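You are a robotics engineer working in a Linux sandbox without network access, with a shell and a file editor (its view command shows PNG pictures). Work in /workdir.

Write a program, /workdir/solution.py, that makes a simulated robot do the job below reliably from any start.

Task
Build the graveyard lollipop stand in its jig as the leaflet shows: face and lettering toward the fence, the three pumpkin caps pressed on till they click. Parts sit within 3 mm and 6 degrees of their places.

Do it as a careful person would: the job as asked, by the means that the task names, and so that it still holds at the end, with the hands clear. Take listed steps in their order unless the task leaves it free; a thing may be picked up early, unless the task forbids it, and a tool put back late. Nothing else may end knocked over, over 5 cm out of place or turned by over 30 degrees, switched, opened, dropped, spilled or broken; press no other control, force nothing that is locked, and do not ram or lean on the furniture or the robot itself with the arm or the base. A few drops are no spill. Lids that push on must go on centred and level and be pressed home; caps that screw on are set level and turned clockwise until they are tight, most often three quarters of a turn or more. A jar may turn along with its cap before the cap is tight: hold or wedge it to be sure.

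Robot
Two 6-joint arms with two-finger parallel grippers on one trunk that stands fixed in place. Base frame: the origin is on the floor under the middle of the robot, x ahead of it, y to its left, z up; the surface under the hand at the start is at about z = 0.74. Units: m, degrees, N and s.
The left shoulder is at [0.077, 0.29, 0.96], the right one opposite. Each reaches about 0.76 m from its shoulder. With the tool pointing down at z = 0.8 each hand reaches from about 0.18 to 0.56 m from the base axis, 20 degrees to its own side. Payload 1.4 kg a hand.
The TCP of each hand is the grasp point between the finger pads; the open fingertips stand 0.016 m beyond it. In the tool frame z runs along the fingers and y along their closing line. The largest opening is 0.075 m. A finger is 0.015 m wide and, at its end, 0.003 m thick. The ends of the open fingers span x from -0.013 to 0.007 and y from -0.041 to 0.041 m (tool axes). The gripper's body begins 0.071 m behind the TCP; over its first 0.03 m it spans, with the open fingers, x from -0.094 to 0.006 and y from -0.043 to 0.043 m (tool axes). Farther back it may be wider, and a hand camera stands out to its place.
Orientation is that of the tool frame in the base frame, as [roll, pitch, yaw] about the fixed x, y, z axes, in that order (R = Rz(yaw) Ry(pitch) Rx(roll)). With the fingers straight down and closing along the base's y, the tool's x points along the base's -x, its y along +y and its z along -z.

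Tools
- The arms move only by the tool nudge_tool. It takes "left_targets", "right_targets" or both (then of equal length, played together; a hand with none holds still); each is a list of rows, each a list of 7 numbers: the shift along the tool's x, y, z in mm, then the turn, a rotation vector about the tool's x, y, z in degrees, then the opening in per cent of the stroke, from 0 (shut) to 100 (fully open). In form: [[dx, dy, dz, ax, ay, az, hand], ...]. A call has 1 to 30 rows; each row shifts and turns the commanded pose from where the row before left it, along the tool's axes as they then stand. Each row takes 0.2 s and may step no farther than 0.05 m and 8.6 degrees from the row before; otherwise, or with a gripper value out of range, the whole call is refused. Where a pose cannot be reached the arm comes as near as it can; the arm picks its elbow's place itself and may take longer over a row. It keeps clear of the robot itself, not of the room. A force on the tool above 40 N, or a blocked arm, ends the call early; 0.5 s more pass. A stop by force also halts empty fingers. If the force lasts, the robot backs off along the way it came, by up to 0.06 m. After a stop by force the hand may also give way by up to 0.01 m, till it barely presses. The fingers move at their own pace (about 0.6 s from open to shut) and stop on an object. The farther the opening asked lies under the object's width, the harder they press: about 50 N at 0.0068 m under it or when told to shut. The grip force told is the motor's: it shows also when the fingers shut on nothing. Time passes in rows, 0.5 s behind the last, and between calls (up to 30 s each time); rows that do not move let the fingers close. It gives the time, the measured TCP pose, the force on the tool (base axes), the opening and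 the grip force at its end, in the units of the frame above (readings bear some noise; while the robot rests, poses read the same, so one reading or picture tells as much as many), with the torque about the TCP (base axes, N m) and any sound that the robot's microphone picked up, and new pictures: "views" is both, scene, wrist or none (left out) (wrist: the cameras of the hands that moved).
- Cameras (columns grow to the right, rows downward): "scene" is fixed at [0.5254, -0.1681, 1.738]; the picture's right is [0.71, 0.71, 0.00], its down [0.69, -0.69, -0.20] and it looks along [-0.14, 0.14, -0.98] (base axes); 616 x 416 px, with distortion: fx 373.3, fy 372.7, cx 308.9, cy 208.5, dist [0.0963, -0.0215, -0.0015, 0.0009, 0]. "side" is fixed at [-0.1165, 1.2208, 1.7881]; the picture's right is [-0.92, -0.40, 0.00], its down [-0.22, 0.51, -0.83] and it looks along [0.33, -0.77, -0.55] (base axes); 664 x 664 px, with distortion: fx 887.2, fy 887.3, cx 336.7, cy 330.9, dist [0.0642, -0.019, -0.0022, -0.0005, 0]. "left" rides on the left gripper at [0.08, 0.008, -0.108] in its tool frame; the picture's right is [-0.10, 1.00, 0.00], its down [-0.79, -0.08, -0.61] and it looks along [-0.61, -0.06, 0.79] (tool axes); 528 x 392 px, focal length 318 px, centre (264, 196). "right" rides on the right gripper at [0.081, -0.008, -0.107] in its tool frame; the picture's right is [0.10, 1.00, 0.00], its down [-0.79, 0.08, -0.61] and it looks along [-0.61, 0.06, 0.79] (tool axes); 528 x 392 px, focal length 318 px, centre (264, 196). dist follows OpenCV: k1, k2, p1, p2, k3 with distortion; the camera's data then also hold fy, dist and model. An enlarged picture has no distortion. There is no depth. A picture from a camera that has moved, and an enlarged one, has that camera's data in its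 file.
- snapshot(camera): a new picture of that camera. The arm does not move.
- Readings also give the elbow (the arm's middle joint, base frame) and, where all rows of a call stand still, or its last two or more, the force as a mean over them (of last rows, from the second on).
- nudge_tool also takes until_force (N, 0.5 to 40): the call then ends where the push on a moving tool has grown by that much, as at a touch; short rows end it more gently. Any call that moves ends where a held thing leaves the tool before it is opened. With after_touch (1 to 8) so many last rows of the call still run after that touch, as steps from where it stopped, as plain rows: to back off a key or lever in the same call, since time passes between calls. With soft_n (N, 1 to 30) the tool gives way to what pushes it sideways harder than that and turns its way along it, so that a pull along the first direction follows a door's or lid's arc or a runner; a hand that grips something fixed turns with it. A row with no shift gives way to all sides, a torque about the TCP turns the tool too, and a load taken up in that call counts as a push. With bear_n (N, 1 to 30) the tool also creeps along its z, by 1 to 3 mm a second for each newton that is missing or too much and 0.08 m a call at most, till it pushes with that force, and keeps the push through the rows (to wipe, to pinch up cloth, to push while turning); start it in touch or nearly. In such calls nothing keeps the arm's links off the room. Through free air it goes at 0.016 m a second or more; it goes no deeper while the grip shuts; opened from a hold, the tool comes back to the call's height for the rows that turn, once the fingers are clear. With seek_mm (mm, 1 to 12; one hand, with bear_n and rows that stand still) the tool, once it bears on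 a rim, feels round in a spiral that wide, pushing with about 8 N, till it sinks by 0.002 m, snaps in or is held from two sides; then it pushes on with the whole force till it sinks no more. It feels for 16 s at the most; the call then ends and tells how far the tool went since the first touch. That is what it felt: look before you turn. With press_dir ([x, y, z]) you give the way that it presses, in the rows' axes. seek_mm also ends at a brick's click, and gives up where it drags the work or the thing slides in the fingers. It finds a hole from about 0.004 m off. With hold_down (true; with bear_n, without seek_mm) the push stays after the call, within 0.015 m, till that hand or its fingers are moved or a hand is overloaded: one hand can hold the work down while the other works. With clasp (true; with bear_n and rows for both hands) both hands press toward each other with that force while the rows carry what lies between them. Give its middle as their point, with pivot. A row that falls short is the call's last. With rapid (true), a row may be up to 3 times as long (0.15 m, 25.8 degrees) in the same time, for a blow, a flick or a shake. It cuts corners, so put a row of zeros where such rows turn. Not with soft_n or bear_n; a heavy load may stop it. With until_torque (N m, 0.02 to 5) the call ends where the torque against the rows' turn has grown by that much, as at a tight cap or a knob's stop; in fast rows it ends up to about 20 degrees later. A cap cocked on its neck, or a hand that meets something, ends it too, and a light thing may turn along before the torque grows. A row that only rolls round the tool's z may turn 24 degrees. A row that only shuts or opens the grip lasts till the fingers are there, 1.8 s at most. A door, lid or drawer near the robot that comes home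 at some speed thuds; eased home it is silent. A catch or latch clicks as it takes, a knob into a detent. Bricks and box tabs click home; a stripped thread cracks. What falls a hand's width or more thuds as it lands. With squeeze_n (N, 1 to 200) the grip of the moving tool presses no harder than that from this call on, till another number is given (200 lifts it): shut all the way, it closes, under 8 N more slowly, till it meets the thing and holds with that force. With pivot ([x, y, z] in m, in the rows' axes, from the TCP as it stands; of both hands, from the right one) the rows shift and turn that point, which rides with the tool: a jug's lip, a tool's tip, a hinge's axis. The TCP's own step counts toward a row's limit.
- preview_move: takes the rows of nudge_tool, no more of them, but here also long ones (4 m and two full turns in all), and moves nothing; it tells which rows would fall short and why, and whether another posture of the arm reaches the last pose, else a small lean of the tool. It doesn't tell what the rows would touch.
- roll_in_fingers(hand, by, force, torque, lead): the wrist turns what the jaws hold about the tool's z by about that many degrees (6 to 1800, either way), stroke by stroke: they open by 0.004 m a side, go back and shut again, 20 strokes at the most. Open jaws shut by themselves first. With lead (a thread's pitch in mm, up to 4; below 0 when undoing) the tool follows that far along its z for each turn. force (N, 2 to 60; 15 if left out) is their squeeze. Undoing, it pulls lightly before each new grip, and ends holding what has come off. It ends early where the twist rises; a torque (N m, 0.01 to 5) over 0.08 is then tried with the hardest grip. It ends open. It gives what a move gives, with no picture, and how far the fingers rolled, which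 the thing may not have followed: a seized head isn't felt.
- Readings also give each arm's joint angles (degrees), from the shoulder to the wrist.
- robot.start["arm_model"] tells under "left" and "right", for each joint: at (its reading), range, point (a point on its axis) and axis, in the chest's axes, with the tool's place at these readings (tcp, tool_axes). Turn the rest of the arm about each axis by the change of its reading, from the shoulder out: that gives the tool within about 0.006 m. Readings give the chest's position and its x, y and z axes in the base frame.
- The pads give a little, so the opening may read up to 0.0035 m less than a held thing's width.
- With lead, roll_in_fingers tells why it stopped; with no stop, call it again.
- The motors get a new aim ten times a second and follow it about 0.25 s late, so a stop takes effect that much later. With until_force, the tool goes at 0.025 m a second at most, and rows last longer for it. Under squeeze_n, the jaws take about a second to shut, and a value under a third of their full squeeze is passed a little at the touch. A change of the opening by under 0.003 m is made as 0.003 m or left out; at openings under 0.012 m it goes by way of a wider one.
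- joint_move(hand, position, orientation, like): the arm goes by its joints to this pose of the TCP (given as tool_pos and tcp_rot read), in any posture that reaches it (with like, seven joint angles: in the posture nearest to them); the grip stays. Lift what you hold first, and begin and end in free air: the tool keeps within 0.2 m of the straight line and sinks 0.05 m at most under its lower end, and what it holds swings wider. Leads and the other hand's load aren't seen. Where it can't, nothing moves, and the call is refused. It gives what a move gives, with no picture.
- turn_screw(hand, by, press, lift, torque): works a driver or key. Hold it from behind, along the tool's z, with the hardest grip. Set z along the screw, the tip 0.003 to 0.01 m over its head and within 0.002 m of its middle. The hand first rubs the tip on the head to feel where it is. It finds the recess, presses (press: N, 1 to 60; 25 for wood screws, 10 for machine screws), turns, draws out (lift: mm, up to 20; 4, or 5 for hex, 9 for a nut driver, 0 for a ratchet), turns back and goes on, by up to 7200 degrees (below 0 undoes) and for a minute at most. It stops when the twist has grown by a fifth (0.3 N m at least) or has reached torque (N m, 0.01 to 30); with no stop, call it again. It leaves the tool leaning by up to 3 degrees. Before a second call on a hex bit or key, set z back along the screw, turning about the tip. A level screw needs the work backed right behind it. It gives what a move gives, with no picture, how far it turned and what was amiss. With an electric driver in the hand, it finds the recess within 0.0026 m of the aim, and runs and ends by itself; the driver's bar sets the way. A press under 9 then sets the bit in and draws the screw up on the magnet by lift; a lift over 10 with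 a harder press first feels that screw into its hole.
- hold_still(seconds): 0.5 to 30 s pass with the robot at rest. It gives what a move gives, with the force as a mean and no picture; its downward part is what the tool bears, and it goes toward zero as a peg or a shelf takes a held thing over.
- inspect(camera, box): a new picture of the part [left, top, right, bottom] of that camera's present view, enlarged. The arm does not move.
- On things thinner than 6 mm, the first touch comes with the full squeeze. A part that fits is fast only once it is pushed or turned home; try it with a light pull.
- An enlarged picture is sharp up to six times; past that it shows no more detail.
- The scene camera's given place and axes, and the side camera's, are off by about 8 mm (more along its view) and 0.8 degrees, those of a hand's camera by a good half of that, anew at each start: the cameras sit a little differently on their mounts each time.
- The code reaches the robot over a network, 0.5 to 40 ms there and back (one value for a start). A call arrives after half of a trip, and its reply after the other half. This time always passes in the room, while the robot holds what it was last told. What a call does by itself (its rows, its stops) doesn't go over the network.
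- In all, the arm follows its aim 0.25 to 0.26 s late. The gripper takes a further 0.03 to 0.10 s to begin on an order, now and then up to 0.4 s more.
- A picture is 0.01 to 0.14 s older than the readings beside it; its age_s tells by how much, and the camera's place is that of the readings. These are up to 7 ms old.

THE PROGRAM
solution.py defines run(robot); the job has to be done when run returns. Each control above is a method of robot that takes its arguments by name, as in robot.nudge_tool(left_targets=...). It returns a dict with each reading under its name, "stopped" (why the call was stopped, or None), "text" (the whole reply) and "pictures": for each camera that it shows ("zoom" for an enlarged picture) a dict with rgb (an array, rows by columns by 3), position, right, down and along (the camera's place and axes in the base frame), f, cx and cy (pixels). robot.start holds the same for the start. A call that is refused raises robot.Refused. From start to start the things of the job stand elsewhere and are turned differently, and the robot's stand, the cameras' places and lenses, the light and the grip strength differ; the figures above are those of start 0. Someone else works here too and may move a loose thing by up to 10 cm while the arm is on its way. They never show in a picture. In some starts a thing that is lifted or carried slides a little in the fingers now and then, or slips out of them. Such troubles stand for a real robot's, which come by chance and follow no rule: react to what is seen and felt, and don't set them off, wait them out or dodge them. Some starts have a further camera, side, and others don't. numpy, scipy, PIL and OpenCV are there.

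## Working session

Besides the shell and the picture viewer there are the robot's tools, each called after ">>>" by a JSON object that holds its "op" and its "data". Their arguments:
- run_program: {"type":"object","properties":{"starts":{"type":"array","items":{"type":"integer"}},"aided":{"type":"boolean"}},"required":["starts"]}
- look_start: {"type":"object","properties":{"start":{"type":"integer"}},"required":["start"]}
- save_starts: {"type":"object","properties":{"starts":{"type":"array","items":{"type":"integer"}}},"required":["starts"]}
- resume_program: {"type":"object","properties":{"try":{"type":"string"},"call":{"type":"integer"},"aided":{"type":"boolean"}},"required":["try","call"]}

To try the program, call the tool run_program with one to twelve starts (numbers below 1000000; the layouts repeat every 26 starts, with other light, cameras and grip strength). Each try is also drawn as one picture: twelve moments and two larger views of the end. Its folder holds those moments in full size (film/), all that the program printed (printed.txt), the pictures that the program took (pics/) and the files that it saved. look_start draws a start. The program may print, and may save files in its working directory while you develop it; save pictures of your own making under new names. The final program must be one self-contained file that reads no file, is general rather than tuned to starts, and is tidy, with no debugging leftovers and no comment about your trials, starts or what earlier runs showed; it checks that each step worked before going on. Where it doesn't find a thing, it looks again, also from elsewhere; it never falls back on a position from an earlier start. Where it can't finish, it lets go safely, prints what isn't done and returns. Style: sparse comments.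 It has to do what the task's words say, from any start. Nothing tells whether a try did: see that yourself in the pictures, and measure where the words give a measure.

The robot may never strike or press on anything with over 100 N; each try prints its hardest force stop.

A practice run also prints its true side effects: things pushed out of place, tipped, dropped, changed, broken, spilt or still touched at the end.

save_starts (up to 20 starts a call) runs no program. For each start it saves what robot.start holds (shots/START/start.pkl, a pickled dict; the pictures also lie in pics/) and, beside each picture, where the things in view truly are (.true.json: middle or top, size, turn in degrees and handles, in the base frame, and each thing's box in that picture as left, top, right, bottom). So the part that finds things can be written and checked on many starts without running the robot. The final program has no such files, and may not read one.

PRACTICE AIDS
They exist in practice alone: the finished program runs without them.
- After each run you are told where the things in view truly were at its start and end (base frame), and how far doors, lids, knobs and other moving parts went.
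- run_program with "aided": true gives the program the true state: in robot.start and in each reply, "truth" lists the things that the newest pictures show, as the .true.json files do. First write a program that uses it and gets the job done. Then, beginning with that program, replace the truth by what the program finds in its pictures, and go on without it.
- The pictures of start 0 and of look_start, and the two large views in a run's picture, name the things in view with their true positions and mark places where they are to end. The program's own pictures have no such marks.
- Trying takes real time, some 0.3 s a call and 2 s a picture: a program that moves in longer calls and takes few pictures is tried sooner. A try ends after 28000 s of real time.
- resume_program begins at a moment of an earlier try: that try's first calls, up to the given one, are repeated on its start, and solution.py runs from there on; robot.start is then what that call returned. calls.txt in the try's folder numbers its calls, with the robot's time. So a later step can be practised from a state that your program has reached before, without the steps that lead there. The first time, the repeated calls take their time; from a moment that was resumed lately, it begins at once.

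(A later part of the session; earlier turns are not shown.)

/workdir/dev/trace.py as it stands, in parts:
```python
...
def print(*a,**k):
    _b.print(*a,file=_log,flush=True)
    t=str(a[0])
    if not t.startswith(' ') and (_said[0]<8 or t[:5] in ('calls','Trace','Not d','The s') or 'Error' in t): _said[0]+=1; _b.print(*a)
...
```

```bash
cd /workdir && cat src/90_run.py && cat src/60_bench.py
```

```text
# --------------------------------------------------------------------- job

class Job(Hands):
    """Works through the leaflet, checking each step and taking it up again where it fails."""

    def __init__(self, rig, survey, steps):
        super().__init__(rig, survey)
        self.steps = steps
        self.spurned = []

    def holder(self):
        return next((arm for arm in self.rig.arms if arm.held), None)

    def unused(self):
        return [part for part in self.survey.parts if not any(step.done and step.part is part for step in self.steps)]

    def near_place(self, step):
        return bool(step.part) and not step.part.lost and self.offset(step)[0] < 0.008

    def refresh(self):
        """Clears the view and checks where the loose parts are."""
        for arm in self.rig.arms:
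            self.rig.park(arm)
        fitted = [step.part for step in self.steps if self.near_place(step)]
        self.survey.update(self.survey.view(), [part for part in self.unused() if part not in fitted])

    def seek(self, part):
        """Goes over the bench with the hand cameras for a part that the scene camera does not show."""
        rig, spots = self.rig, self.survey.spots((-0.29, 0.2), (-0.33, 0.35), 0.15)
        low = zone(rig.base.pose, (-330, 250), (-420, 400), (-30, 70))
        rig.things.append(low)
        for spot in sorted(spots, key=lambda spot: spot[0] if part.pose is None else norm(spot - part.pose[:3, 3])):
            arm = self.nearer_arm(spot)
            with contextlib.suppress(*MISHAPS):
                self.watch(arm, spot + box_points((-0.06, -0.06, 0), (0.06, 0.06, 0.02)), (0.26, 0.34), elevation=65)
                self.survey.find(part, rig.look(arm))
            if not part.lost:
                break
        rig.things.remove(low)
        if part.lost:
            self.survey.phantoms.clear()
            self.presume_in_place(part, np.inf)
            raise Trouble(f'the {part.kind} is nowhere to be seen')

    def presume_in_place(self, part, within):
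        """Has the next look for a part that was lost near its place begin there."""
        for step in self.steps:
            if step.part is part and part.handled and self.offset(step)[0] < step.rise + within:
                part.put(self.nearest_goal(step))

    def recover(self):
        """Frees the hands after a mishap; a part that is still held stays in its hand."""
        rig = self.rig
        rig.wait()
        for arm in rig.arms:
            with contextlib.suppress(Trouble):
                if arm.held:
                    self.check_hold(arm)
            with contextlib.suppress(Trouble):
                if arm.held and arm.held.kind == 'cap' and rig.clicked:
                    self.let_go(arm, arm.span + RELEASE_PLAY)
                elif not arm.held and not arm.opening:
                    self.let_go(arm, arm.width + RELEASE_PLAY)
                elif arm.stopped:
                    rig.line(arm, shift(z=0.025) @ arm.pose if arm.held else arm.pose @ shift(z=-0.03))
            arm.stopped = False
        rig.clicked = False
        for part in self.survey.parts:
            if part.slipped:
                part.slipped = False
                self.presume_in_place(part, 0.01)

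    def attempt(self, task, step, tries):
        """Repeats a task until it reports success; tells whether it did."""
        self.spurned = []
        for _ in range(tries):
            try:
                if task(step):
                    return True
            except MISHAPS as trouble:
                print(f'{step.kind}: {trouble}')
                if not isinstance(trouble, Trouble): print('Traceback', _tb.format_exc()[-500:])  # dev
                step.clicked |= self.rig.clicked and step.kind == 'cap'
                self.recover()
        return False

    # Bringing parts within easy reach

    def rough_grip(self, part):
        cost, grip = easiest_grip(self.rig, part, self.rig.loose(part))
        grip = (cost > 2.4 or self.spurned) and stretched_grip(self.rig, part) or np.isfinite(cost) and grip
        if not grip:
            raise Trouble(f'no way to take the {part.kind}')
        return grip

    def shut_in(self, part):
        """Whether the parts that come before this one would leave no good way to take it."""
        base = self.rig.base.pose
        if part.lost or apply(inv(base) @ part.pose, part.shape.middle)[0] < 0:
            return False
        last = max(k for k, step in enumerate(self.steps) if step.kind == part.kind)
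        built = [Thing(step.kind, base @ step.at) for step in self.steps[:last] if not step.done]
        return easiest_grip(self.rig, part, self.rig.loose(part) + built)[0] > 2.8

    def bring_forward(self, step):
        """Moves a part of the step's kind, if one would be shut in, to the front of the bench."""
        arm = self.holder()
        if not arm:
            self.refresh()
            parts = [part for part in self.unused() if part.kind == step.kind]
            for part in parts:
                if part.lost and part.handled:
                    self.seek(part)
            part = next(filter(self.shut_in, parts), None)
            if not part:
                return True
            views = self.examine(part)
            grip = self.rough_grip(part)
            self.spurned.append(grip)
            self.pick(part, grip, views)
            self.spurned, arm = [], grip.arm
        planner = Planner(self.rig, arm.held, step)
        self.present(arm, planner)
        self.set_down(arm, planner)
        return False

    # Building

    def offset(self, step):
        """How far the part's middle is from its place, and by how many degrees it is turned."""
        part, place, turns = step.part, self.rig.base.pose @ step.at, PINCHES[step.kind][1]
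        turned = (angle(part.pose[:3, 2], UP) if turns is ROUND
                  else norm(twist(inv(place @ rz(turns)) @ part.pose)[:, 3:], axis=1).min() / DEG)
        return norm(apply(part.pose, part.shape.middle) - apply(place, part.shape.middle)), turned

    def nearest_goal(self, step):
        goals = step.goal(self.rig.base.pose) @ rz(PINCHES[step.kind][1])
        return goals[norm(twist(inv(goals) @ step.part.pose)[:, 3:], axis=1).argmin()]

    def sits(self, step):
        distance, turned = self.offset(step)
        self.trace('result', distance, step.part.pose, self.rig.base.pose @ step.at, self.rig.arms[0])
        if step.kind == 'cap':
            return distance < ((2.7 if step.reseats < 2 else 4.6) if step.clicked else 1.8 * (step.reseats > 2)) * MM
        if step.reseats > 3:
            return distance < 4.6 * MM and turned < 5.8
        if step.kind in STICK_HOLES:
            return distance < 4.6 * MM and turned < 3.95
        return distance < 2.7 * MM and turned < 5.8

    def check(self, step):
        part = step.part
        return self.fit(part, self.seated(part), self.stereo(step, surround(part, 0.006))) and self.sits(step)

    def choose(self, step):
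        """Gives the step the handiest part of its kind."""
        parts = [part for part in self.unused() if part.kind == step.kind]
        found = [part for part in parts if not part.lost]
        if len(found) > 1:
            found.sort(key=lambda part: Planner(self.rig, part, step).pick()[0])
        step.part = (found or parts)[0]

    def may_relay(self, step):
        return step.kind not in RACK_PLACES and step.relays < 2

    def fetch(self, step, views):
        """Takes the step's part from the bench."""
        part, step.clicked = step.part, False
        planner = Planner(self.rig, part, step)
        cost, grip = planner.pick(spurned=self.spurned)
        rough = not grip or cost > 6.5 and self.may_relay(step)
        grip = self.rough_grip(part) if rough else grip
        self.spurned.append(grip)
        self.pick(part, grip, views)
        self.spurned = []
        if rough:
            self.present(grip.arm, planner)

    def reseat(self, step, views):
        """Grips a part that is nearly in its place and presses it down; if that did not help before, draws it out."""
        rig, part = self.rig, step.part
        draw = step.reseats % 2 == 1 and not step.clicked and self.offset(step)[0] > 4.6 * MM
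        step.reseats += 1
        lift = step.rise + 2 * HOVER if draw else 0.0
        grip = Planner(rig, part, step).pick(lift, self.spurned, passing=False)[1]
        if not grip:
            raise Trouble(f'no way to get at the {part.kind}')
        self.spurned.append(grip)
        self.pick(part, grip, views, lift)
        if not draw:
            goal = self.nearest_goal(step)
            self.attend(grip.arm, step, goal)
            self.lower(grip.arm, step, goal, 1.5 * MM)
            self.release(grip.arm, step)

    def release(self, arm, step):
        if step.kind in STICK_HOLES:
            self.plumb(arm, step)
        self.let_go(arm, arm.span + RELEASE_PLAY, step.kind not in STICK_HOLES)
        self.rig.clicked = False

    def place(self, arm, step):
        """Puts the held part in, passing it between the hands as far as needed; or sets it down for a new grip."""
        for _ in range(8):
            planner = Planner(self.rig, step.part, step)
            cost, turn = planner.direct(arm)
            way = planner.onward(arm.hold(), cost)
            if (way[0] if way else cost) > (5.2 if self.may_relay(step) else 50):
                break
            if way:
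                arm = self.hand_over(*way[1:])
            elif self.insert(arm, step, turn):
                self.release(arm, step)
                return True
        step.relays += 1
        self.set_down(arm, planner)
        return False

    def build(self, step):
        """One go at a step; tells whether its part now sits in place."""
        if not self.holder():
            self.refresh()
            if not step.part:
                self.choose(step)
            if step.part.lost:
                self.seek(step.part)
            views = self.examine(step.part, self.near_place(step))
            if self.sits(step):
                return True
            distance, turned = self.offset(step)
            if distance < step.rise + HOVER and turned < 15:
                self.reseat(step, views)
                if not self.holder():
                    return self.check(step)
            else:
                self.fetch(step, views)
        return self.place(self.holder(), step) and self.check(step)

    def review(self):
        """Looks the finished parts over again; returns the steps whose parts no longer sit in place."""
        rig, steps = self.rig, [step for step in self.steps if step.done]
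        X = np.vstack([skin_of(step.part)[::3] for step in steps])
        views, rays = {}, []
        for arm in rig.arms:
            self.watch(arm, X, (0.27, 0.34), rays, [step.part for step in steps], 50)
            rays.append((arm.pose @ arm.lens)[:3, 3] - X.mean(0))
        for arm in rig.arms:
            views[arm] = self.base_views(arm, X)[0]
        amiss = []
        for step in steps:
            part = step.part
            close = [rig.enlarge(arm.hand, view, surround(part, 0.008)) or view for arm, view in views.items()]
            if not (self.fit(part, self.seated(part), close) and self.sits(step)):
                amiss.append(step)
        return amiss

    def confirm(self, step):
        self.examine(step.part, True)
        return self.sits(step)

    def mend(self):
        """Sets right the finished parts that have shifted, unless they carry others by now."""
        for step in self.review():
            step.reseats = min(step.reseats, 2)
            step.done = self.attempt(self.confirm, step, 1)
            if not step.done and not any(later.done and step in later.on for later in self.steps):
                step.done = self.attempt(self.build, step, 8)
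                self.empty_hands()

    def work(self):
        for step in {step.kind: step for step in self.steps if step.kind in STRETCHES}.values():
            if any(self.shut_in(part) for part in self.unused() if part.kind == step.kind):
                self.attempt(self.bring_forward, step, 10)
                self.empty_hands()
        for step in [step for step in self.steps if not step.done]:
            self.begin(step)
            if step.kind in ('ghost', 'rail'):
                self.mend()
            step.done = all(under.done for under in step.on) and self.attempt(self.build, step, 14)
            if not step.done:
                return
        self.mend()

    def begin(self, step):
        pass

    def empty_hands(self):
        """Puts down whatever is still held."""
        for _ in range(3):
            if self.holder():
                self.recover()
            arm = self.holder()
            if arm:
                step = next(step for step in self.steps if step.kind == arm.held.kind)
                with contextlib.suppress(*MISHAPS):
                    self.set_down(arm, Planner(self.rig, arm.held, step))


def prepare(robot, steps):
    """Finds the base, calibrates the arms against it and surveys the bench."""
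    rig = Rig(robot)
    unseen = [zone(np.eye(4), (170, 1000), (-700, 700), (700, 890))]
    rig.things += unseen
    for posture in (PARKED, RAISED, PARKED):
        for arm in rig.arms:
            rig.move(arm, posture)
        picture = straightened(robot.snapshot(camera='scene')['pictures']['scene'])
        found = find_base(picture)
        if found:
            break
    else:
        raise Trouble('the base is not to be seen')
    base, balance = found
    rig.things.remove(unseen[0])
    rig.first_base, rig.base = base, Thing('base', base)
    unseen = [zone(base, (130, 500), (-400, 700), (0, 400)), zone(base, (-500, 500), (-500, -400), (0, 900)),
              zone(base, (-330, 500), (-500, 700), (-30, 45)), zone(base, (-250, 150), (-500, -140), (-30, 130))]
    rig.things += [rig.base, *unseen]
    for arm in rig.arms:
        calibrate(rig, arm)
        rig.park(arm)
    rig.things = [thing for thing in rig.things if thing not in unseen] + surroundings(rig.base.pose)
    camera = rig.base.pose @ inv(base) @ camera_pose(picture)
    job = Job(rig, Survey(rig, [Thing(step.kind) for step in steps], camera, balance), steps)
    job.refresh()
    return job


def run(robot):
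    steps = leaflet_steps()
    try:
        job = prepare(robot, steps)
        try:
            job.work()
        finally:
            job.empty_hands()
            for arm in job.rig.arms:
                if not arm.held:
                    job.rig.park(arm)
    except MISHAPS as trouble:
        print(trouble)
    left = [step.kind for step in steps if not step.done]
    print('Not done: ' + ', '.join(left) if left else 'The stand is built.')
# ------------------------------------------------------------------- bench

STICK_DEPTH = 20
RACK_PLACES = {kind: shift(*np.array(place) * MM) for kind, place in {
    'round': (-103.5, -40, 0), 'pointed': (-103.5, 40, 0), 'cross': (-34.5, -40, 0), 'ghost': (-34.5, 40, 0),
    'pegged': (34.5, 0, 0), 'forked': (102.5, 0, -13.5)}.items()}


class Step:
    """A part's place on the base, how far above it the way in begins, and the steps whose parts it goes onto."""

    def __init__(self, kind, place, z, rise, on=(), turn=0):
        self.kind, self.rise, self.on = kind, rise * MM, on
        self.at = shift(place[0] * MM, place[1] * MM, z * MM) @ rz(turn)
        self.part = None
        self.done = self.clicked = False
        self.relays = self.reseats = 0

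    def goal(self, base):
        if len(self.on) == 1:
            return self.on[0].part.pose @ inv(self.on[0].at) @ self.at
        if self.on:
            tops = apply(inv(base), [apply(step.part.pose, (0, 0, step.part.shape.high[2])) for step in self.on])
            along = tops[-1] - tops[0]
            return base @ shift(*tops.mean(0)[:2], self.at[2, 3]) @ rz(-np.arctan2(along[0], along[1]) / DEG)
        return base @ self.at


def leaflet_steps():
    pegged = Step('pegged', SLOTS['pegged'], 0, 15)
    posts = [Step('post', place, 0, 14) for place in POST_HOLES]
    return ([pegged, Step('forked', SLOTS['pegged'], 0, 128, [pegged], 90)]
            + [Step(kind, place, -STICK_DEPTH, STICK_DEPTH) for kind, place in STICK_HOLES.items()]
            + [Step(kind, SLOTS[kind], 0, 15) for kind in ('ghost', 'round', 'pointed', 'cross')]
            + posts + [Step('rail', POST_HOLES[1], 22, 20, posts)]
            + [Step('cap', place, 31, 11, [post]) for place, post in zip(POST_HOLES, posts)])


def surroundings(base):
    """The jig, the wall and the neighbouring bench space."""
    return [zone(base, (-84, 84), (-104, 104), (-30, -10)), zone(base, (-50, 50), (-144, 144), (-30, -10)),
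            zone(base, (-500, 500), (-520, -420), (-30, 900)),
            zone(base, (-160, 110), (372, 490), (-30, 30)), zone(base, (-160, 400), (490, 800), (-30, 50)),
            zone(base, (150, 500), (395, 800), (-30, 320))]
```

```bash
cd /workdir && cat src/70_plan.py && cat dev/harness.py dev/resume.py dev/trace.py build.sh
```

```text
# ------------------------------------------------------------------- grips

APPROACH, LIFT, HOVER = 0.045, 0.022, 0.004
PICK_PLAY, RELEASE_PLAY = 0.014, 0.008
HANDS_APART = 0.003
ROUND = np.arange(0, 360, 15)


def flat(edges, faces):
    """Pinches across a flat part's edges (z, width, cost) and on its faces (y, z, cost)."""
    return ([((0, 0, z), rz(90), width, cost) for z, width, cost in edges]
            + [((0, side * y, z), rz(0), 9, cost) for y, z, cost in faces for side in {1, 1 - 2 * bool(y)}])


# Per kind: pinches (middle, frame whose x is the closing line, width, cost) and the turns that leave it the same.
PINCHES = {
    'pegged': (flat([(120, 58, 0.8), (121, 22, 0.6), (28, 27, 0.2)], [(24, 108, 0.6), (33, 72, 0.6), (0, 35, 0)]), (0, 180)),
    'forked': (flat([(120, 58, 0.8), (120, 18, 0.6), (73, 25, 0.6)], [(24, 108, 0.3), (33, 72, 0.3), (0, 125, 0.3), (9, 25, 0.3)]), (0, 180)),
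    'ghost': (flat([(67, 36, 0.2), (71, 36, 0.3), (15, 43, 0.3)], [(0, 75, 0.1), (11, 15, 0.1)])
              + [((0, 0, 71), rx(-skew) @ rz(90 - skew), 37, 0.3 + skew / 40) for skew in (4, 8, 12)], (0,)),
    'round': (flat([(24, 44, 0), (33, 44, 0.2)], [(0, 48, 0.1), (12, 25, 0.1)]), (0,)),
    'pointed': (flat([(25, 44, 0), (35, 44, 0.2)], [(0, 52, 0.1), (12, 25, 0.1)]), (0,)),
    'cross': (flat([(64, 16, 0.3), (49, 44, 0.1), (26, 16, 0)], [(0, 62, 0.1), (14, 49, 0.1)]), (0,)),
    'post': ([((0, 0, 12), rz(0), 15, 0), ((0, 0, 17), rz(0), 15, 0.1), ((0, 0, 33), rz(0), 8, 0.5), ((0, 0, -8), rz(0), 9.6, 0.7)], ROUND),
    'rail': ([((0, y, 4.5), rz(0), 20, abs(y) / 80) for y in (-75, -50, -25, 0, 25, 50, 75)], (0, 180)),
    'cap': ([((0, 0, 9), rz(0), 24, 0), ((0, 0, 12), rz(0), 24, 0.2)], ROUND),
}
for colour in STICK_HOLES:
    PINCHES[colour] = ([((0, 0, 90), ry(lean), 26, 0.3 + lean / 100) for lean in (0, 25, 50)]
                       + [((0, 0, z), rz(0), 4, 0.9 - z / 100) for z in (15, 30, 45, 57)], ROUND)

# Round parts may also be pinched askew: stretch of the axis, width, and whether the part then swings into line.
STRETCHES = {'post': [(5, 18, 15, True), (28, 37, 8, True)], 'cap': [(8, 11, 24, True)],
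             **{colour: [(6, 66, 4, True), (89.5, 89.5, 26, False)] for colour in STICK_HOLES}}


class Grip:
    """A hand's hold on a part: the tool's pose in the part's frame, and how much wider the fingers come."""

    def __init__(self, arm, pose, width, play=PICK_PLAY, settled=None):
        self.arm, self.pose, self.width, self.play = arm, pose, width, play
        self.settled = pose if settled is None else settled


@functools.lru_cache(None)
def pinches_for(kind):
    """Tool poses in the part's frame (by pinch and turn), widths and costs."""
    pinches, turns = PINCHES[kind]
    flip, about, depth = grid((0, 180) if len(turns) < 3 else (0,), np.arange(0, 360, 10), (2.0, 7.0, 11.0, 13.0))
    poses = np.concatenate([frame(None, np.array(middle) * MM) @ axes @ rx(about) @ rz(flip - 90) @ shift(z=-depth * MM)
                            for middle, axes, _, _ in pinches])
    widths = np.repeat([pinch[2] * MM for pinch in pinches], len(depth))
    costs = np.concatenate([pinch[3] + 0.008 * (depth - 2) ** 2 + 0.6 * (depth > 12) for pinch in pinches])
    part = [Thing(kind, np.eye(4))]
    good = gap_to_things(hand_at(poses, widths), HAND[:, 3], part) > -0.8 * MM
    for back in (0, 0.012, 0.025, APPROACH):
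        good &= gap_to_things(hand_at(poses @ shift(z=-back), widths + RELEASE_PLAY), HAND[:, 3], part) > 2.5 * MM
    return rz(turns) @ poses[good, None], widths[good], costs[good]


def crowding(gap, least):
    return np.where(gap > least, 2.0 * np.exp(-np.abs(gap - least) / (4 * MM)), np.inf)


def reach_costs(arm, tools, widths, things, rise, play, least=2.5 * MM):
    """Cost of each tool pose, with the way in along the fingers and the way up."""
    size = tools.shape[:-2]
    tools, widths = tools.reshape(-1, 4, 4), np.broadcast_to(widths, size).ravel()
    alive = np.arange(len(tools))
    strain, gap = np.zeros(len(tools)), np.full(len(tools), FAR)
    stations = [(0, 0, play), (0, APPROACH, play), (0, 0.015, play), (0, 0.03, play)]
    stations += [(h, 0, 0) for h in np.linspace(rise, 0, int(rise / 0.02) + 1, endpoint=False)]
    postures = []
    for up, back, _ in stations:
        q = np.full((len(tools), 6), np.nan)
        q[alive] = arm.inverse(shift(z=up) @ tools[alive] @ shift(z=-back))
        strain[alive] = np.maximum(strain[alive], arm.strain(q[alive]))
        alive = alive[np.isfinite(strain[alive])]
        postures.append(q)
    for q, (_, _, extra) in zip(postures, stations):
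        X = arm_at(arm, q[alive], np.minimum(widths[alive] + extra, WIDE))
        gap[alive] = np.minimum(gap[alive], gap_to_room(X, RADII, things))
        alive = alive[gap[alive] > least]
    return (strain + crowding(gap, least)).reshape(size)


def pick_costs(arm, kind, pose, things, lift=LIFT, among=slice(None)):
    """Cost, by pinch and turn, of taking a part that lies at the pose."""
    poses, widths, costs = (values[among] for values in pinches_for(kind))
    return reach_costs(arm, pose @ poses, widths[:, None], things, lift, PICK_PLAY) + costs[:, None]


def held_costs(arm, poses, things, rise):
    """Cost of putting the held part at each of the poses."""
    return reach_costs(arm, poses @ inv(arm.grip), arm.span, things, rise, RELEASE_PLAY, -1.5 * MM)


def easiest_grip(rig, part, things):
    """The cost and grip of the easiest way to take a part, whatever is to come after."""
    poses, widths, _ = pinches_for(part.kind)
    costs = np.array([pick_costs(arm, part.kind, part.pose, things) for arm in rig.arms])
    hand, k, turn = np.unravel_index(costs.argmin(), costs.shape)
    return costs.min(), Grip(rig.arms[hand], poses[k, turn], widths[k])


def stretched_grip(rig, part):
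    """The best of all pinches, however skew or tight, on a round part that is hard to get at; or None."""
    things, axis, least, best = rig.loose(part), part.pose[:3, 2], 16.0, None
    for arm, (first, last, width, swings) in itertools.product(rig.arms, STRETCHES.get(part.kind, ())):
        toward = part.pose[:3, 3] - mount(arm.hand)
        bearing = np.arctan2(toward[1], toward[0]) / DEG
        # Yaw, tilt and roll; then, in mm, the spot on the axis, where it lies between the pads, and the play.
        low = np.array([bearing - 60, 0, -130, first, -2, -3, 4, 6])
        high = np.array([bearing + 60, 80, 130, last, 3.5, 3, 13.5, 30])
        x = RNG.uniform(low, high, (20000, 8))
        for spread in (0.08, 0.06, 0.04, 0.03, 0.02, 0.015, 0.01, 0.01, 0.005, 0):
            tools = tool_pose(*x[:, :3].T)
            tools[:, :3, 3] = apply(part.pose, x[:, 3:4] * MM * UP)
            tools = tools @ shift(*-x[:, 4:7].T * MM)
            closing = tools[:, :3, 1]
            skew = np.abs(90 - angle(closing, axis))
            # The fingers shove the part along the bench, and so toward the edge of their pads, before they hold it.
            shove = np.einsum('nij,ni->nj', tools[:, :3, :3], closing * (1, 1, 0) if axis[2] > 0.7 else np.cross(axis, [UP]))
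            drift = 2 * np.abs(shove / np.maximum(np.abs(shove[:, 1:2]), 0.1))
            q = arm.inverse(np.array([tools, tools @ shift(z=-0.012), tools @ shift(z=-0.035), shift(z=LIFT) @ tools]))
            cost = (arm.strain(q).max(0) + swings * (skew / 25) ** 2
                    + np.exp((x[:, 6] + drift[:, 2] - 13) / 2) + np.exp((x[:, 4] + drift[:, 0] - 4) / 1.5))
            keep = np.flatnonzero(cost < 9)[:1500]
            if not len(keep):
                break
            X = arm_at(arm, q[:, keep], (width + x[keep, 7]) * MM)
            room = np.min([gap_to_things(each, RADII, things) for each in X], 0)
            room = np.minimum(room, (X[..., 2] - RADII).min((0, 2)) - TABLE_Z + 3.5 * MM)
            own = np.min([gap_to_things(each, RADII, [part]) for each in X[:3]], 0)
            cost = cost[keep] + 2 * np.exp(1.3 - room / (1.5 * MM)) + 2 * np.exp(1.7 - own / (1.8 * MM))
            order = keep[np.argsort(cost)[:25]]
            k = order[0]
            if cost.min() < least:
                R = frame((inv(tools[k]) @ part.pose)[:3, :3])
                R = swing(R[:3, 2], R[:3, 2] * (1, 1 - swings, 1)) @ R
                held = shift(x[k, 4] * MM, 0, x[k, 6] * MM) @ R @ shift(z=-x[k, 3] * MM)
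                least, best = cost.min(), Grip(arm, inv(part.pose) @ tools[k], width * MM, x[k, 7] * MM, inv(held))
            x = np.repeat(x[order], 20, 0)
            x = np.clip(x + RNG.normal(0, spread, x.shape) * (high - low), low, high)
    print('      stretched', round(least, 1))  # dev
    return best


def hands_gap(old, new):
    """Gap between the hands as one takes over from the other."""
    back = shift(z=-np.array([0, 0.012, 0.025, APPROACH]))
    r = HAND[:, 3]
    return min(gap_to_spheres(hand_at(new.pose @ back, min(new.width + new.play, WIDE)), r, hand_at(old.pose, old.width), r).min(),
               gap_to_spheres(hand_at(old.pose @ back, old.width + RELEASE_PLAY), r, hand_at(new.pose, new.width), r).min())


class Planner:
    """Chooses how a part gets from where it is to a step's place: by one hand, or passed between them."""

    PASSING = 2.0

    def __init__(self, rig, part, step):
        self.rig, self.part = rig, part
        self.rise = step.rise + 2 * HOVER
        self.turns = rz(PINCHES[part.kind][1])
        self.target = step.goal(rig.base.pose)
        self.poses, self.widths, self.costs = pinches_for(part.kind)
        self.things = rig.loose(part)
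        self.placing = {arm: (reach_costs(arm, self.target @ self.poses, self.widths[:, None], self.things, self.rise, RELEASE_PLAY)
                              .min(1) + 2 * self.costs + self.softness(self.poses[:, 0])) for arm in rig.arms}
        self.easy = {arm: self.easy_poses(arm) for arm in rig.arms}

    def softness(self, poses):
        """Cost of a leaning hand, which gives way, where the part has to be pressed on."""
        return (self.part.kind == 'cap') * (angle(poses[..., :3, 2], -UP) / 28) ** 2

    def direct(self, arm):
        """Cost of placing the part as it is held, and the part's best turn for it."""
        costs = held_costs(arm, self.target @ self.turns, self.things, self.rise)
        return costs.min() + self.softness(inv(arm.grip)), self.turns[costs.argmin()]

    def easy_poses(self, arm, count=6000):
        """Easy tool poses between the arms."""
        tools = tool_pose(SIDE[arm.hand] * RNG.uniform(-20, 130, count), RNG.uniform(-10, 110, count), RNG.uniform(-180, 180, count))
        tools[:, :3, 3] = RNG.uniform((0.28, -0.12, 0.88), (0.5, 0.12, 1.02), (count, 3))
        return tools[arm.strain(arm.inverse(tools)) < 0.3]

    def meeting(self, old, new):
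        """Cost of passing the part from one grip to another, and the giver's tool pose for it."""
        gap = hands_gap(old, new)
        if gap < HANDS_APART:
            return np.inf, None
        giver, taker = old.arm, new.arm
        gives = self.easy[giver]
        takes = gives @ inv(old.pose) @ new.pose
        cost = taker.strain(taker.inverse(takes)) + 3 * (gives[:, 2, 3] - 0.88)
        for k in np.argsort(cost)[:8]:
            if cost[k] > 1.5:
                break
            back = shift(z=-np.array([0, APPROACH]))
            qg, qt = giver.inverse(gives[k] @ back), taker.inverse(takes[k] @ back)
            strain = giver.strain(qg).max() + taker.strain(qt).max()
            if strain < 1.5:
                G, T = arm_at(giver, qg, old.width), arm_at(taker, qt, WIDE)
                skin = apply(gives[k] @ inv(old.pose), SKINS[self.part.kind])[None]
                limbs = slice(len(HAND), None)
                room = min(gap_to_room(np.vstack([G, T]), RADII, self.things).min(),
                           gap_to_room(skin, np.zeros(skin.shape[1]), self.things)[0],
                           gap_to_spheres(G[:, limbs], RADII[limbs], T[0], RADII).min(),
                           gap_to_spheres(T[:, limbs], RADII[limbs], G[0], RADII).min())
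                if room > 0.02:
                    return self.PASSING + strain + 1.5 * np.exp(-(gap - HANDS_APART) / (6 * MM)), gives[k]
        return np.inf, None

    def passes(self, old, costs, bound, most=3, patience=150):
        """The best ways to pass the part into a grip of the other hand: (cost, grip, giver's pose)."""
        facing = self.poses[..., :3, 2] @ old.pose[:3, 2]
        spacing = norm(self.poses[..., :3, 3] - old.pose[:3, 3], axis=-1)
        guess = costs[:, None] + 0.7 * (facing + 0.4) ** 2 + np.exp(-spacing / 0.03) + RNG.uniform(0, 0.5, facing.shape)
        found = []
        for flat_index in np.argsort(guess, axis=None)[:patience]:
            k, turn = np.unravel_index(flat_index, guess.shape)
            if not costs[k] + self.PASSING < bound:
                continue
            new = Grip(self.rig.other(old.arm), self.poses[k, turn], self.widths[k])
            cost, pose = self.meeting(old, new)
            if np.isfinite(cost):
                found.append((cost + costs[k], new, pose))
                if len(found) == most:
                    break
        return sorted(found, key=lambda way: way[0])

    def onward(self, grip, bound=np.inf, twice=True):
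        """The cheapest pass on the way from a grip to the place, or None."""
        ways = self.passes(grip, self.placing[self.rig.other(grip.arm)], bound)
        bound = min([bound] + [way[0] for way in ways])
        rest = self.placing[grip.arm].min() + self.PASSING
        if twice and rest + self.PASSING < bound:
            for cost, middle, pose in self.passes(grip, self.costs, bound - rest, 6, 300):
                then = self.passes(middle, self.placing[grip.arm], bound - cost, 2, 80)
                if then:
                    ways.append((cost + then[0][0], middle, pose))
        return min(ways, key=lambda way: way[0], default=None)

    def pick(self, lift=LIFT, spurned=(), passing=True):
        """The cost and the first grip of the best way; the grip is None if there is no way."""
        least, best, starts = np.inf, None, []
        for arm in self.rig.arms:
            costs = pick_costs(arm, self.part.kind, self.part.pose, self.things, lift)
            for failed in spurned:
                costs += 1.5 * (failed.arm is arm) * (angle(self.poses[..., :3, 2], failed.pose[:3, 2]) < 15)
            for k in np.flatnonzero(np.isfinite(costs.min(1))):
                cost, grip = costs[k].min(), Grip(arm, self.poses[k, costs[k].argmin()], self.widths[k])
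                starts.append((cost, grip))
                if cost + self.placing[arm][k] < least:
                    least, best = cost + self.placing[arm][k], grip
        starts.sort(key=lambda start: start[0])
        for twice in (False, True) if passing else ():
            tried = []
            for cost, grip in starts:
                if len(tried) > (3 if twice else 10) or cost + self.PASSING > least:
                    break
                if not any(old.arm is grip.arm and norm(twist(inv(old.pose) @ grip.pose) * (20, 20, 20, 1, 1, 1)) < 0.45
                           for old in tried):
                    tried.append(grip)
                    way = self.onward(grip, least - cost, twice)
                    if way and cost + way[0] < least:
                        least, best = cost + way[0], grip
        return least, best

    def free_spots(self, count=4):
        """Roomy spots on the bench before the base."""
        x, y = grid(np.arange(-0.29, -0.14, 0.015), np.arange(-0.2, 0.33, 0.015))
        X = apply(self.rig.base.pose, np.c_[x, y, 0 * x]) * (1, 1, 0) + TABLE_Z * UP
        X = X[X[:, 0] > 0.24]
        size = self.part.shape.radius
        cost = 2 * norm(X[:, :2] - (0.33, 0), axis=1)
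        for margin in (0.0, 0.025, 0.05):
            cost += 2 * (1 - gap_to_things(X[:, None], np.array([size + margin]), self.things) / FAR)
        spots = []
        for k in np.argsort(cost):
            if cost[k] < cost.min() + 2.5 and all(norm(X[k] - spot) > 0.05 for spot in spots):
                spots.append(X[k])
        return spots[:count]

    def ways_to_rest(self, arm, rests):
        """Cost, pose and height of release for the held part at the free spots, turned as in the rests."""
        options = []
        for spot, turn in itertools.product(self.free_spots(), rests):
            rest = rested(self.part.kind, turn)
            rest = shift(*-apply(rest, self.part.shape.middle)[:2]) @ rest
            yaws = np.arange(0, 360, 20) if turn is not UPRIGHT or len(self.turns) < 3 else np.zeros(1)
            for drop in (0.0,) if turn is UPRIGHT else (0.0, 0.012, 0.03):
                poses = (frame(None, spot + drop * UP) @ rz(yaws) @ rest)[:, None] @ self.turns
                costs = held_costs(arm, poses, self.things, LIFT) + 80 * drop + 2 * (turn is not rests[0])
                options += [(row.min(), each[row.argmin()], drop) for row, each in zip(costs, poses) if np.isfinite(row.min())]
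        return options

    def resting_place(self, arm):
        """Where to let go of the held part so that it can be taken up well from there; or None."""
        kind = self.part.kind
        options = self.ways_to_rest(arm, [turn for turn in LOOKS[kind][2] if turn is not UPRIGHT or kind not in RACK_PLACES])
        for lean in (70, 50, 25):
            options = options or self.ways_to_rest(arm, ry([lean, -lean, 180 - lean, lean - 180]))
        least, best = np.inf, None
        for cost, pose, drop in sorted(options, key=lambda option: option[0])[:30]:
            then = 6.0
            for hand, placing in self.placing.items():
                among = np.argsort(placing)[:np.isfinite(placing).sum()]
                among = among[::len(among) // 70 + 1]
                then = min(then, (pick_costs(hand, kind, shift(z=-drop) @ pose, self.things, among=among).min(1) + placing[among])
                           .min(initial=np.inf))
            if cost + then < least:
                least, best = cost + then, pose
        return best
import pickle as _pk, time as _tm, traceback as _tb
CAP=2600
class Logged:
    def __init__(s,robot):
        s._r=robot; s.start=robot.start; s.Refused=robot.Refused; s.n=0; s.f=open('log.pkl','wb'); s.t0=_tm.time(); s.wait=0; s.put('start',{},robot.start)
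    def put(s,name,kw,r):
        r=dict(r)
        if r.get('pictures'): r['pictures']={k:dict(p,rgb=cv2.imencode('.jpg',p['rgb'],[cv2.IMWRITE_JPEG_QUALITY,97])[1]) for k,p in r['pictures'].items()}
        _pk.dump((name,kw,r),s.f); s.f.flush()
    def __getattr__(s,name):
        def call(**kw):
            if s.n>CAP: raise SystemError('call cap')
            t=_tm.time(); r=getattr(s._r,name)(**kw); s.wait+=_tm.time()-t; s.n+=1; s.put(name,kw,r); s.last=r; return r
        return call
class _P(_pk.Pickler):
    def persistent_id(s,o):
        if isinstance(o,Logged): return ('robot',)
        if isinstance(o,Shape):
            for k,v in SHAPES.items():
                if v is o: return ('shape',k)
        if isinstance(o,type) and globals().get(o.__name__) is o: return ('class',o.__name__)
class _U(_pk.Unpickler):
    def persistent_load(s,p): return s.robot if p[0]=='robot' else SHAPES[p[1]] if p[0]=='shape' else globals()[p[1]]
def checkpoint(job,tag):
    with open(f'state_{tag}.pkl','wb') as f: _P(f).dump((job.rig.robot.n,job))
    print(f'  checkpoint {tag} call {job.rig.robot.n}')
def restore(robot,run,tag):
    import glob
    u=_U(open(glob.glob(f'/workdir/runs/{run}/state_{tag}.pkl')[0],'rb')); u.robot=robot; n,job=u.load()
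    if robot is not None:
        robot.n=n; was=[a.reading for a in job.rig.arms]; job.rig.note(robot.start); print('restored',[round(norm((a.reading-w)[:3,3])*1000,2) for a,w in zip(job.rig.arms,was)])
    return job
_run=run
def run(robot):
    np.set_printoptions(precision=3,suppress=True,linewidth=200)
    L=Logged(robot)
    try: _run(L)
    except Exception: print('Traceback',_tb.format_exc()[-350:])
    print('calls',L.n,'real',round(_tm.time()-L.t0),'in calls',round(L.wait))


def prepare(robot, steps):
    run,tag,stop=open('/workdir/dev/resume.txt').read().split()
    job=restore(robot,run,tag); steps[:]=job.steps; begin=job.begin
    def b(step):
        if job.steps.index(step)>=int(stop): raise Trouble('stop')
        begin(step)
    Job.begin=lambda s,step:b(step)
    return job
import builtins as _b, pickle as _pk, time as _tm
_log=open('trace.txt','w'); _said=[0]
def print(*a,**k):
    _b.print(*a,file=_log,flush=True)
    t=str(a[0])
    if not t.startswith(' ') and (_said[0]<8 or t[:5] in ('calls','Trace','Not d','The s') or 'Error' in t): _said[0]+=1; _b.print(*a)
def mmdeg(M): return twist(M)*np.repeat([1000,57.3],3)
_Fit=Fit; _nfit=[0]; _quiet=[0]
def overlay(view,shape,pose,blockers):
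    im=np.ascontiguousarray((255*(view.raw[:,:,::-1]/255)**0.7).astype(np.uint8))
    o=Outline(shape,pose,view,blockers,200)
    for uv,k in zip(o.uv,o.kind): cv2.circle(im,(int((uv[0]-.5)*16),int((uv[1]-.5)*16)),10,[(255,255,0),(255,0,255),(0,255,255)][k],-1,cv2.LINE_AA,4)
    return cv2.resize(im,(528,392))
class Fit(_Fit):
    def __init__(s,shape,guess,views,blockers=(),start=None):
        _Fit.__init__(s,shape,guess,views,blockers,start)
        if _quiet[0]: return
        _nfit[0]+=1
        kind=[k for k,v in SHAPES.items() if v is shape]+['?']
        if kind[0]!='base' or s.points and (s.support<0.7 or s.points<150):
            print(f'      fit {_nfit[0]} {kind[0]} sup {s.support:.2f}/{s.weakest:.2f} n {s.points} z {s.z.round(1)} sd {s.guess.spread(s.pose[:3,3])*1000:.2f}')
            if s.support>0.45 and kind[0]!='base':
              with open('edges.pkl','ab') as f:
                for v in views:
                    pose=v.eye.pose@inv(s.eyes[v.eye])@s.pose; o=Outline(shape,pose,v,blockers,300)
                    if len(o) and v.f>600:
                        off,st=o.match(12); L=inv(pose)@v.eye.pose; ray=np.c_[(o.uv+off[:,None]*o.normal-v.centre)/v.f,np.ones(len(o))]@L[:3,:3].T
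                        inn=sample(v.logs,(o.uv+(off-5*np.where(o.kind==MARK,-1,1))[:,None]*o.normal)[None])[0]
                        _pk.dump((kind[0],_nfit[0],o.X,o.kind,o.material,L[:3,3],unit(ray),st,inn,s.guess.spread(s.pose[:3,3])),f)
            I=[overlay(v,shape,v.eye.pose@inv(s.eyes[v.eye])@s.pose,blockers) for v in views[-6:]]
            I+=[I[0]*0]*(len(I)%2)
            cv2.imwrite(f'fit_{_nfit[0]:03d}_{kind[0]}.jpg',np.hstack([np.vstack(I[k:k+2]) for k in range(0,len(I),2)]),[cv2.IMWRITE_JPEG_QUALITY,80])
def _trace(self,tag,a,pose,goal,arm):
    if tag=='result': M=inv(goal)@pose; print(f'    result {a*1000:.1f}',(M[:3,3]*1000).round(1),f'lean {M[0,2]*57.3:.1f} {M[1,2]*57.3:.1f} yaw {heading(M):.0f}'); return
    print(f'    {tag}',np.round(np.array(a)*(1 if tag=='push' else 1000),1),mmdeg(inv(goal)@pose).round(1) if tag!='push' else (arm.pose[:3,3]*1000).round(1),'F',arm.force,'w',round(arm.width*1000,1),'CLICK' if self.rig.clicked else '')
Hands.trace=_trace
Survey.trace=lambda s,p,f: print('    find',p.kind,f and (round(f.merit,2),(apply(inv(s.rig.base.pose)@f.pose,anchor(p.kind))*1000).round(),round(angle(f.pose[:3,2],UP))))
def _wrap(cls,name,show):
    f=getattr(cls,name)
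    def g(self,*a,**k):
        print(f'  [{self.rig.robot.n}] {name}',show(self,*a,**k)); return f(self,*a,**k)
    setattr(cls,name,g)
def _desc(pose,g): return f"tilt {angle((pose@g)[:3,2],-UP):.0f} at {(apply(g,[0,0,0.007])*1000).round()}"
_wrap(Hands,'pick',lambda s,part,g,*a:f'{g.arm.hand} {part.kind} w{g.width*1000:.0f} play {g.play*1000:.0f} '+_desc(part.pose,g.pose))
_wrap(Hands,'hand_over',lambda s,g,p:f'to {g.arm.hand} w{g.width*1000:.0f} '+_desc(np.eye(4),g.pose)+f' gap {hands_gap(s.rig.other(g.arm).hold(),g)*1000:.1f}')
_wrap(Hands,'insert',lambda s,arm,st,t:f'{arm.hand} '+_desc(st.goal(s.rig.base.pose),inv(arm.grip)))
_wrap(Hands,'let_go',lambda s,arm,*o:f'{arm.hand} w {arm.width*1000:.1f} F {arm.force}')
_wrap(Hands,'examine',lambda s,p,*a:f'{p.kind} {(apply(inv(s.rig.base.pose)@p.pose,anchor(p.kind))*1000).round()} tilt {angle(p.pose[:3,2],UP):.0f}')
for _n in ('set_down','present'): _wrap(Hands,_n,lambda s,arm,p:arm.hand)
for _n in ('seek','reseat','review','recover','confirm'): _wrap(Job,_n,lambda s,*a:'')
_upd=Survey.update
def _update(s,view,wanted):
    _quiet[0]=1; _upd(s,view,wanted); _quiet[0]=0
    im=np.ascontiguousarray(view.raw[:,:,::-1])
    for t in s.rig.loose():
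        if t.kind in SHAPES:
            for uv in Outline(t.shape,t.pose,view,s.rig.blockers(t),60).uv: cv2.circle(im,(int(uv[0]),int(uv[1])),1,(255,255,0),-1)
    cv2.imwrite(f'survey_{s.rig.robot.n:04d}.jpg',im,[cv2.IMWRITE_JPEG_QUALITY,80])
    print(f'  [{s.rig.robot.n}] survey lost:',[t.kind for t in s.rig.things if t.lost])
Survey.update=_update
def _begin(s,step):
    k=s.steps.index(step); print(' STEP',k,step.kind); checkpoint(s,k)
Job.begin=_begin
_work=Job.work
def _w(s): checkpoint(s,'w'); _work(s)
Job.work=_w
#!/bin/bash
# build.sh [dev files...]: concatenates the sources (and dev files) into solution.py
cd /workdir; cat src/[0-9]*.py "$@" > solution.py; python3 -m py_compile solution.py && wc -l solution.py
```

```bash
cd /workdir && cp solution.py /tmp/solution_dev_keep.py && cat > solution.py <<'EOF'
import time
def run(robot):
    def pv(rows, hand='right'):
        t=time.time()
        r=robot.preview_move(**{hand+'_targets':rows})
        print('---',round(time.time()-t,2), {k:v for k,v in r.items() if k not in ('pictures',)})
    pv([[0,0,-10,0,0,0,100]]*3)
    pv([[-40,0,0,0,0,0,100]]*20)
    pv([[0,40,0,0,0,0,100]]*9+[[0,-40,0,0,0,0,100]]*9)
    pv([[0,0,0,0,8,0,100]]*15+[[0,0,0,0,-8,0,100]]*15)
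    pv([[0,0,-1,0,0,0,100]]*30)
    t=time.time()
    r=robot.hold_still(seconds=0.5); print(r['clock'], time.time()-t)
    for i in range(5): pv([[0,0,-1,0,0,0,100]]*30)
    r=robot.hold_still(seconds=0.5); print(r['clock'])
EOF
cat dev/shorts.py; python3 dev/shorts.py 28 | cut -c1-260 | head -50
```

```text
import sys,glob,os,pickle
for d in sorted(glob.glob('runs/0*')):
    run=os.path.basename(d)
    if not os.path.exists(d+'/log.pkl') or int(run[:3])<int(sys.argv[1]): continue
    f=open(d+'/log.pkl','rb'); i=-1
    while True:
        try: n,kw,r=pickle.load(f); i+=1
        except Exception: break
        for k,v in r.items():
            if 'reach' in k: print(run,i,len(kw.get('left_targets',kw.get('right_targets',[]))),k[:5],'|',str(v)[:200])
030_start2 2297 16 right | row 4 (row 4: the arm would meet the other arm; short by 0.002 m and 4.0 degrees)
030_start4 2335 15 right | row 4 (row 4: joint 4 at its end (1 is at the shoulder); short by 0.009 m and 3.0 degrees)
030_start6 633 30 left  | row 5 (row 5: the arm would meet the other arm; short by 0.004 m and 1.0 degrees)
030_start6 634 17 left  | row 1 (row 1: the arm would meet the other arm; short by 0.01 m and 2.0 degrees)
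030_start6 635 30 left  | row 1 (row 1: the arm would meet the other arm; short by 0.009 m and 1.0 degrees)
030_start6 636 13 left  | row 1 (row 1: the arm would meet the other arm; short by 0.008 m and 2.0 degrees)
030_start6 637 30 left  | row 1 (row 1: the arm would meet the other arm; short by 0.009 m and 1.0 degrees)
030_start6 638 13 left  | row 1 (row 1: the arm would meet the other arm; short by 0.008 m and 2.0 degrees)
030_start6 645 30 left  | row 1 (row 1: the arm would meet the other arm; short by 0.009 m and 1.0 degrees)
030_start6 646 13 left  | row 1 (row 1: the arm would meet the other arm; short by 0.008 m and 2.0 degrees)
030_start6 647 30 left  | row 1 (row 1: the arm would meet the other arm; short by 0.009 m and 1.0 degrees)
030_start6 648 13 left  | row 1 (row 1: the arm would meet the other arm; short by 0.009 m and 2.0 degrees)
030_start6 649 30 left  | row 1 (row 1: the arm would meet the other arm; short by 0.008 m and 1.0 degrees)
030_start6 650 13 left  | row 1 (row 1: the arm would meet the other arm; short by 0.008 m and 2.0 degrees)
030_start6 657 30 left  | row 1 (row 1: the arm would meet the other arm; short by 0.009 m and 1.0 degrees)
030_start6 658 13 left  | row 1 (row 1: the arm would meet the other arm; short by 0.008 m and 2.0 degrees)
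030_start6 659 30 left  | row 1 (row 1: the arm would meet the other arm; short by 0.008 m and 1.0 degrees)
030_start6 660 13 left  | row 1 (row 1: the arm would meet the other arm; short by 0.009 m and 2.0 degrees)
030_start6 661 30 left  | row 1 (row 1: the arm would meet the other arm; short by 0.009 m and 1.0 degrees)
030_start6 662 13 left  | row 1 (row 1: the arm would meet the other arm; short by 0.008 m and 2.0 degrees)
030_start6 669 30 left  | row 1 (row 1: the arm would meet the other arm; short by 0.009 m and 1.0 degrees)
030_start6 670 13 left  | row 1 (row 1: the arm would meet the other arm; short by 0.008 m and 2.0 degrees)
030_start6 671 30 left  | row 1 (row 1: the arm would meet the other arm; short by 0.009 m and 1.0 degrees)
030_start6 672 13 left  | row 1 (row 1: the arm would meet the other arm; short by 0.009 m and 2.0 degrees)
030_start6 673 30 left  | row 1 (row 1: the arm would meet the other arm; short by 0.009 m and 1.0 degrees)
030_start6 674 13 left  | row 1 (row 1: the arm would meet the other arm; short by 0.008 m and 2.0 degrees)
030_start6 680 30 left  | row 1 (row 1: the arm would meet the other arm; short by 0.009 m and 1.0 degrees)
030_start6 681 13 left  | row 1 (row 1: the arm would meet the other arm; short by 0.008 m and 2.0 degrees)
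030_start6 682 30 left  | row 1 (row 1: the arm would meet the other arm; short by 0.009 m and 1.0 degrees)
030_start6 683 13 left  | row 1 (row 1: the arm would meet the other arm; short by 0.009 m and 2.0 degrees)
030_start6 684 30 left  | row 1 (row 1: the arm would meet the other arm; short by 0.008 m and 1.0 degrees)
030_start6 685 13 left  | row 1 (row 1: the arm would meet the other arm; short by 0.008 m and 2.0 degrees)
030_start6 687 30 left  | row 7 (row 7: the arm would meet the other arm; short by 0.014 m and 2.0 degrees)
031_start7 1008 30 left  | row 26 (row 26: the arm would meet the robot's body; short by 0.019 m and 2.0 degrees)
032_start28 1034 7 right | row 3 (row 3: the arm would meet the other arm; short by 0.014 m and 2.0 degrees)
032_start28 1174 30 right | row 11 (row 11: the arm is stretched; short by 0.01 m and 0.0 degrees)
032_start28 1175 12 right | row 3 (row 3: the arm is stretched; short by 0.003 m and 1.0 degrees)
```

>>> {"op": "run_program", "data": {"starts": [0]}}

```text
start 0: the program ran to its end; ended at 2 s after 12 calls; force stops 0; side effects: none; picture: runs/033_start0/film.png
truly, at the start (base frame, m): pegged tree half middle [0.513, -0.289, 0.816], turned -101.0 degrees; forked tree half middle [0.579, -0.302, 0.817], turned -101.0 degrees; round gravestone middle [0.368, -0.301, 0.782], turned -101.0 degrees; cross gravestone middle [0.436, -0.315, 0.788], turned -101.0 degrees; pointed gravestone middle [0.383, -0.223, 0.786], turned -101.0 degrees; plywood ghost middle [0.452, -0.236, 0.796], turned -101.0 degrees; fence post middle [0.65, 0.058, 0.768], turned 169.0 degrees; fence post middle [0.199, 0.049, 0.768], turned -145.0 degrees; fence post middle [0.6, 0.112, 0.768], turned 70.0 degrees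; fence rail middle [0.33, -0.042, 0.756], turned -118.0 degrees; yellow ball lollipop middle [0.2, 0.219, 0.748], turned -161.0 degrees; purple ball lollipop middle [0.625, -0.036, 0.748], turned 20.0 degrees; red ball lollipop middle [0.361, 0.11, 0.748], turned -96.0 degrees; pumpkin cap middle [0.404, 0.293, 0.771], turned -95.0 degrees; pumpkin cap middle [0.468, 0.288, 0.771], turned -95.0 degrees; pumpkin cap middle [0.533, 0.282, 0.771], turned -95.0 degrees
truly, at the end (base frame, m): pegged tree half middle [0.513, -0.289, 0.816], turned -101.0 degrees; forked tree half middle [0.579, -0.302, 0.817], turned -101.0 degrees; round gravestone middle [0.368, -0.301, 0.782], turned -101.0 degrees; cross gravestone middle [0.436, -0.315, 0.788], turned -101.0 degrees; pointed gravestone middle [0.383, -0.223, 0.786], turned -101.0 degrees; plywood ghost middle [0.452, -0.236, 0.796], turned -101.0 degrees; fence post middle [0.65, 0.058, 0.768], turned 169.0 degrees; fence post middle [0.199, 0.049, 0.768], turned -145.0 degrees; fence post middle [0.6, 0.112, 0.768], turned 70.0 degrees; fence rail middle [0.33, -0.042, 0.756], turned -118.0 degrees; yellow ball lollipop middle [0.2, 0.219, 0.748], turned -161.0 degrees; purple ball lollipop middle [0.625, -0.036, 0.748], turned 20.0 degrees; red ball lollipop middle [0.361, 0.11, 0.748], turned -96.0 degrees; pumpkin cap middle [0.404, 0.293, 0.771], turned -95.0 degrees; pumpkin cap middle [0.468, 0.288, 0.771], turned -95.0 degrees; pumpkin cap middle [0.533, 0.282, 0.771], turned -95.0 degrees
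--- 0.12 {'stopped': None, 'text': 'every row is in reach', 'every row is in reach': ''}
--- 0.13 {'stopped': None, 'text': 'right hand would fall short: row 4, 5, 6, 7, 8, 9, 10, 11, 12, 13, 14, 15, 16, 17, 18, 19, 20 (row 4: joint 4 at its end (1 is at the shoulder); short by 0.026 m and 0.0 degrees; no clear posture reaches the last pose from here)', 'right hand would fall short': 'row 4, 5, 6, 7, 8, 9, 10, 11, 12, 13, 14, 15, 16, 17, 18, 19, 20 (row 4: joint 4 at its end (1 is at the shoulder); short by 0.026 m and 0.0 degrees; no clear posture reaches the last pose from here)'}
--- 0.11 {'stopped': None, 'text': 'right hand would fall short: row 4, 5, 6, 7, 8, 9 (row 4: the arm would meet the other arm; short by 0.036 m and 0.0 degrees; another posture of the arm reaches the last pose)', 'right hand would fall short': 'row 4, 5, 6, 7, 8, 9 (row 4: the arm would meet the other arm; short by 0.036 m and 0.0 degrees; another posture of the arm reaches the last pose)'}
--- 0.13 {'stopped': None, 'text': 'right hand would fall short: row 3, 4, 5, 6, 7, 8, 9, 10, 11, 12, 13, 14, 15, 30 (row 3: joint 4 at its end (1 is at the shoulder); short by 0.001 m and 7.0 degrees; another posture of the arm reaches the last pose)', 'right hand would fall short': 'row 3, 4, 5, 6, 7, 8, 9, 10, 11, 12, 13, 14, 15, 30 (row 3: joint 4 at its end (1 is at the shoulder); short by 0.001 m and 7.0 degrees; another posture of the arm reaches the last pose)'}
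--- 0.08 {'stopped': None, 'text': 'every row is in reach', 'every row is in reach': ''}
1.1 0.5435969829559326
--- 0.07 {'stopped': None, 'text': 'every row is in reach', 'every row is in reach': ''}
--- 0.06 {'stopped': None, 'text': 'every row is in reach', 'every row is in reach': ''}
--- 0.07 {'stopped': None, 'text': 'every row is in reach', 'every row is in reach': ''}
--- 0.08 {'stopped': None, 'text': 'every row is in reach', 'every row is in reach': ''}
--- 0.07 {'stopped': None, 'text': 'every row is in reach', 'every row is in reach': ''}
2.1
```

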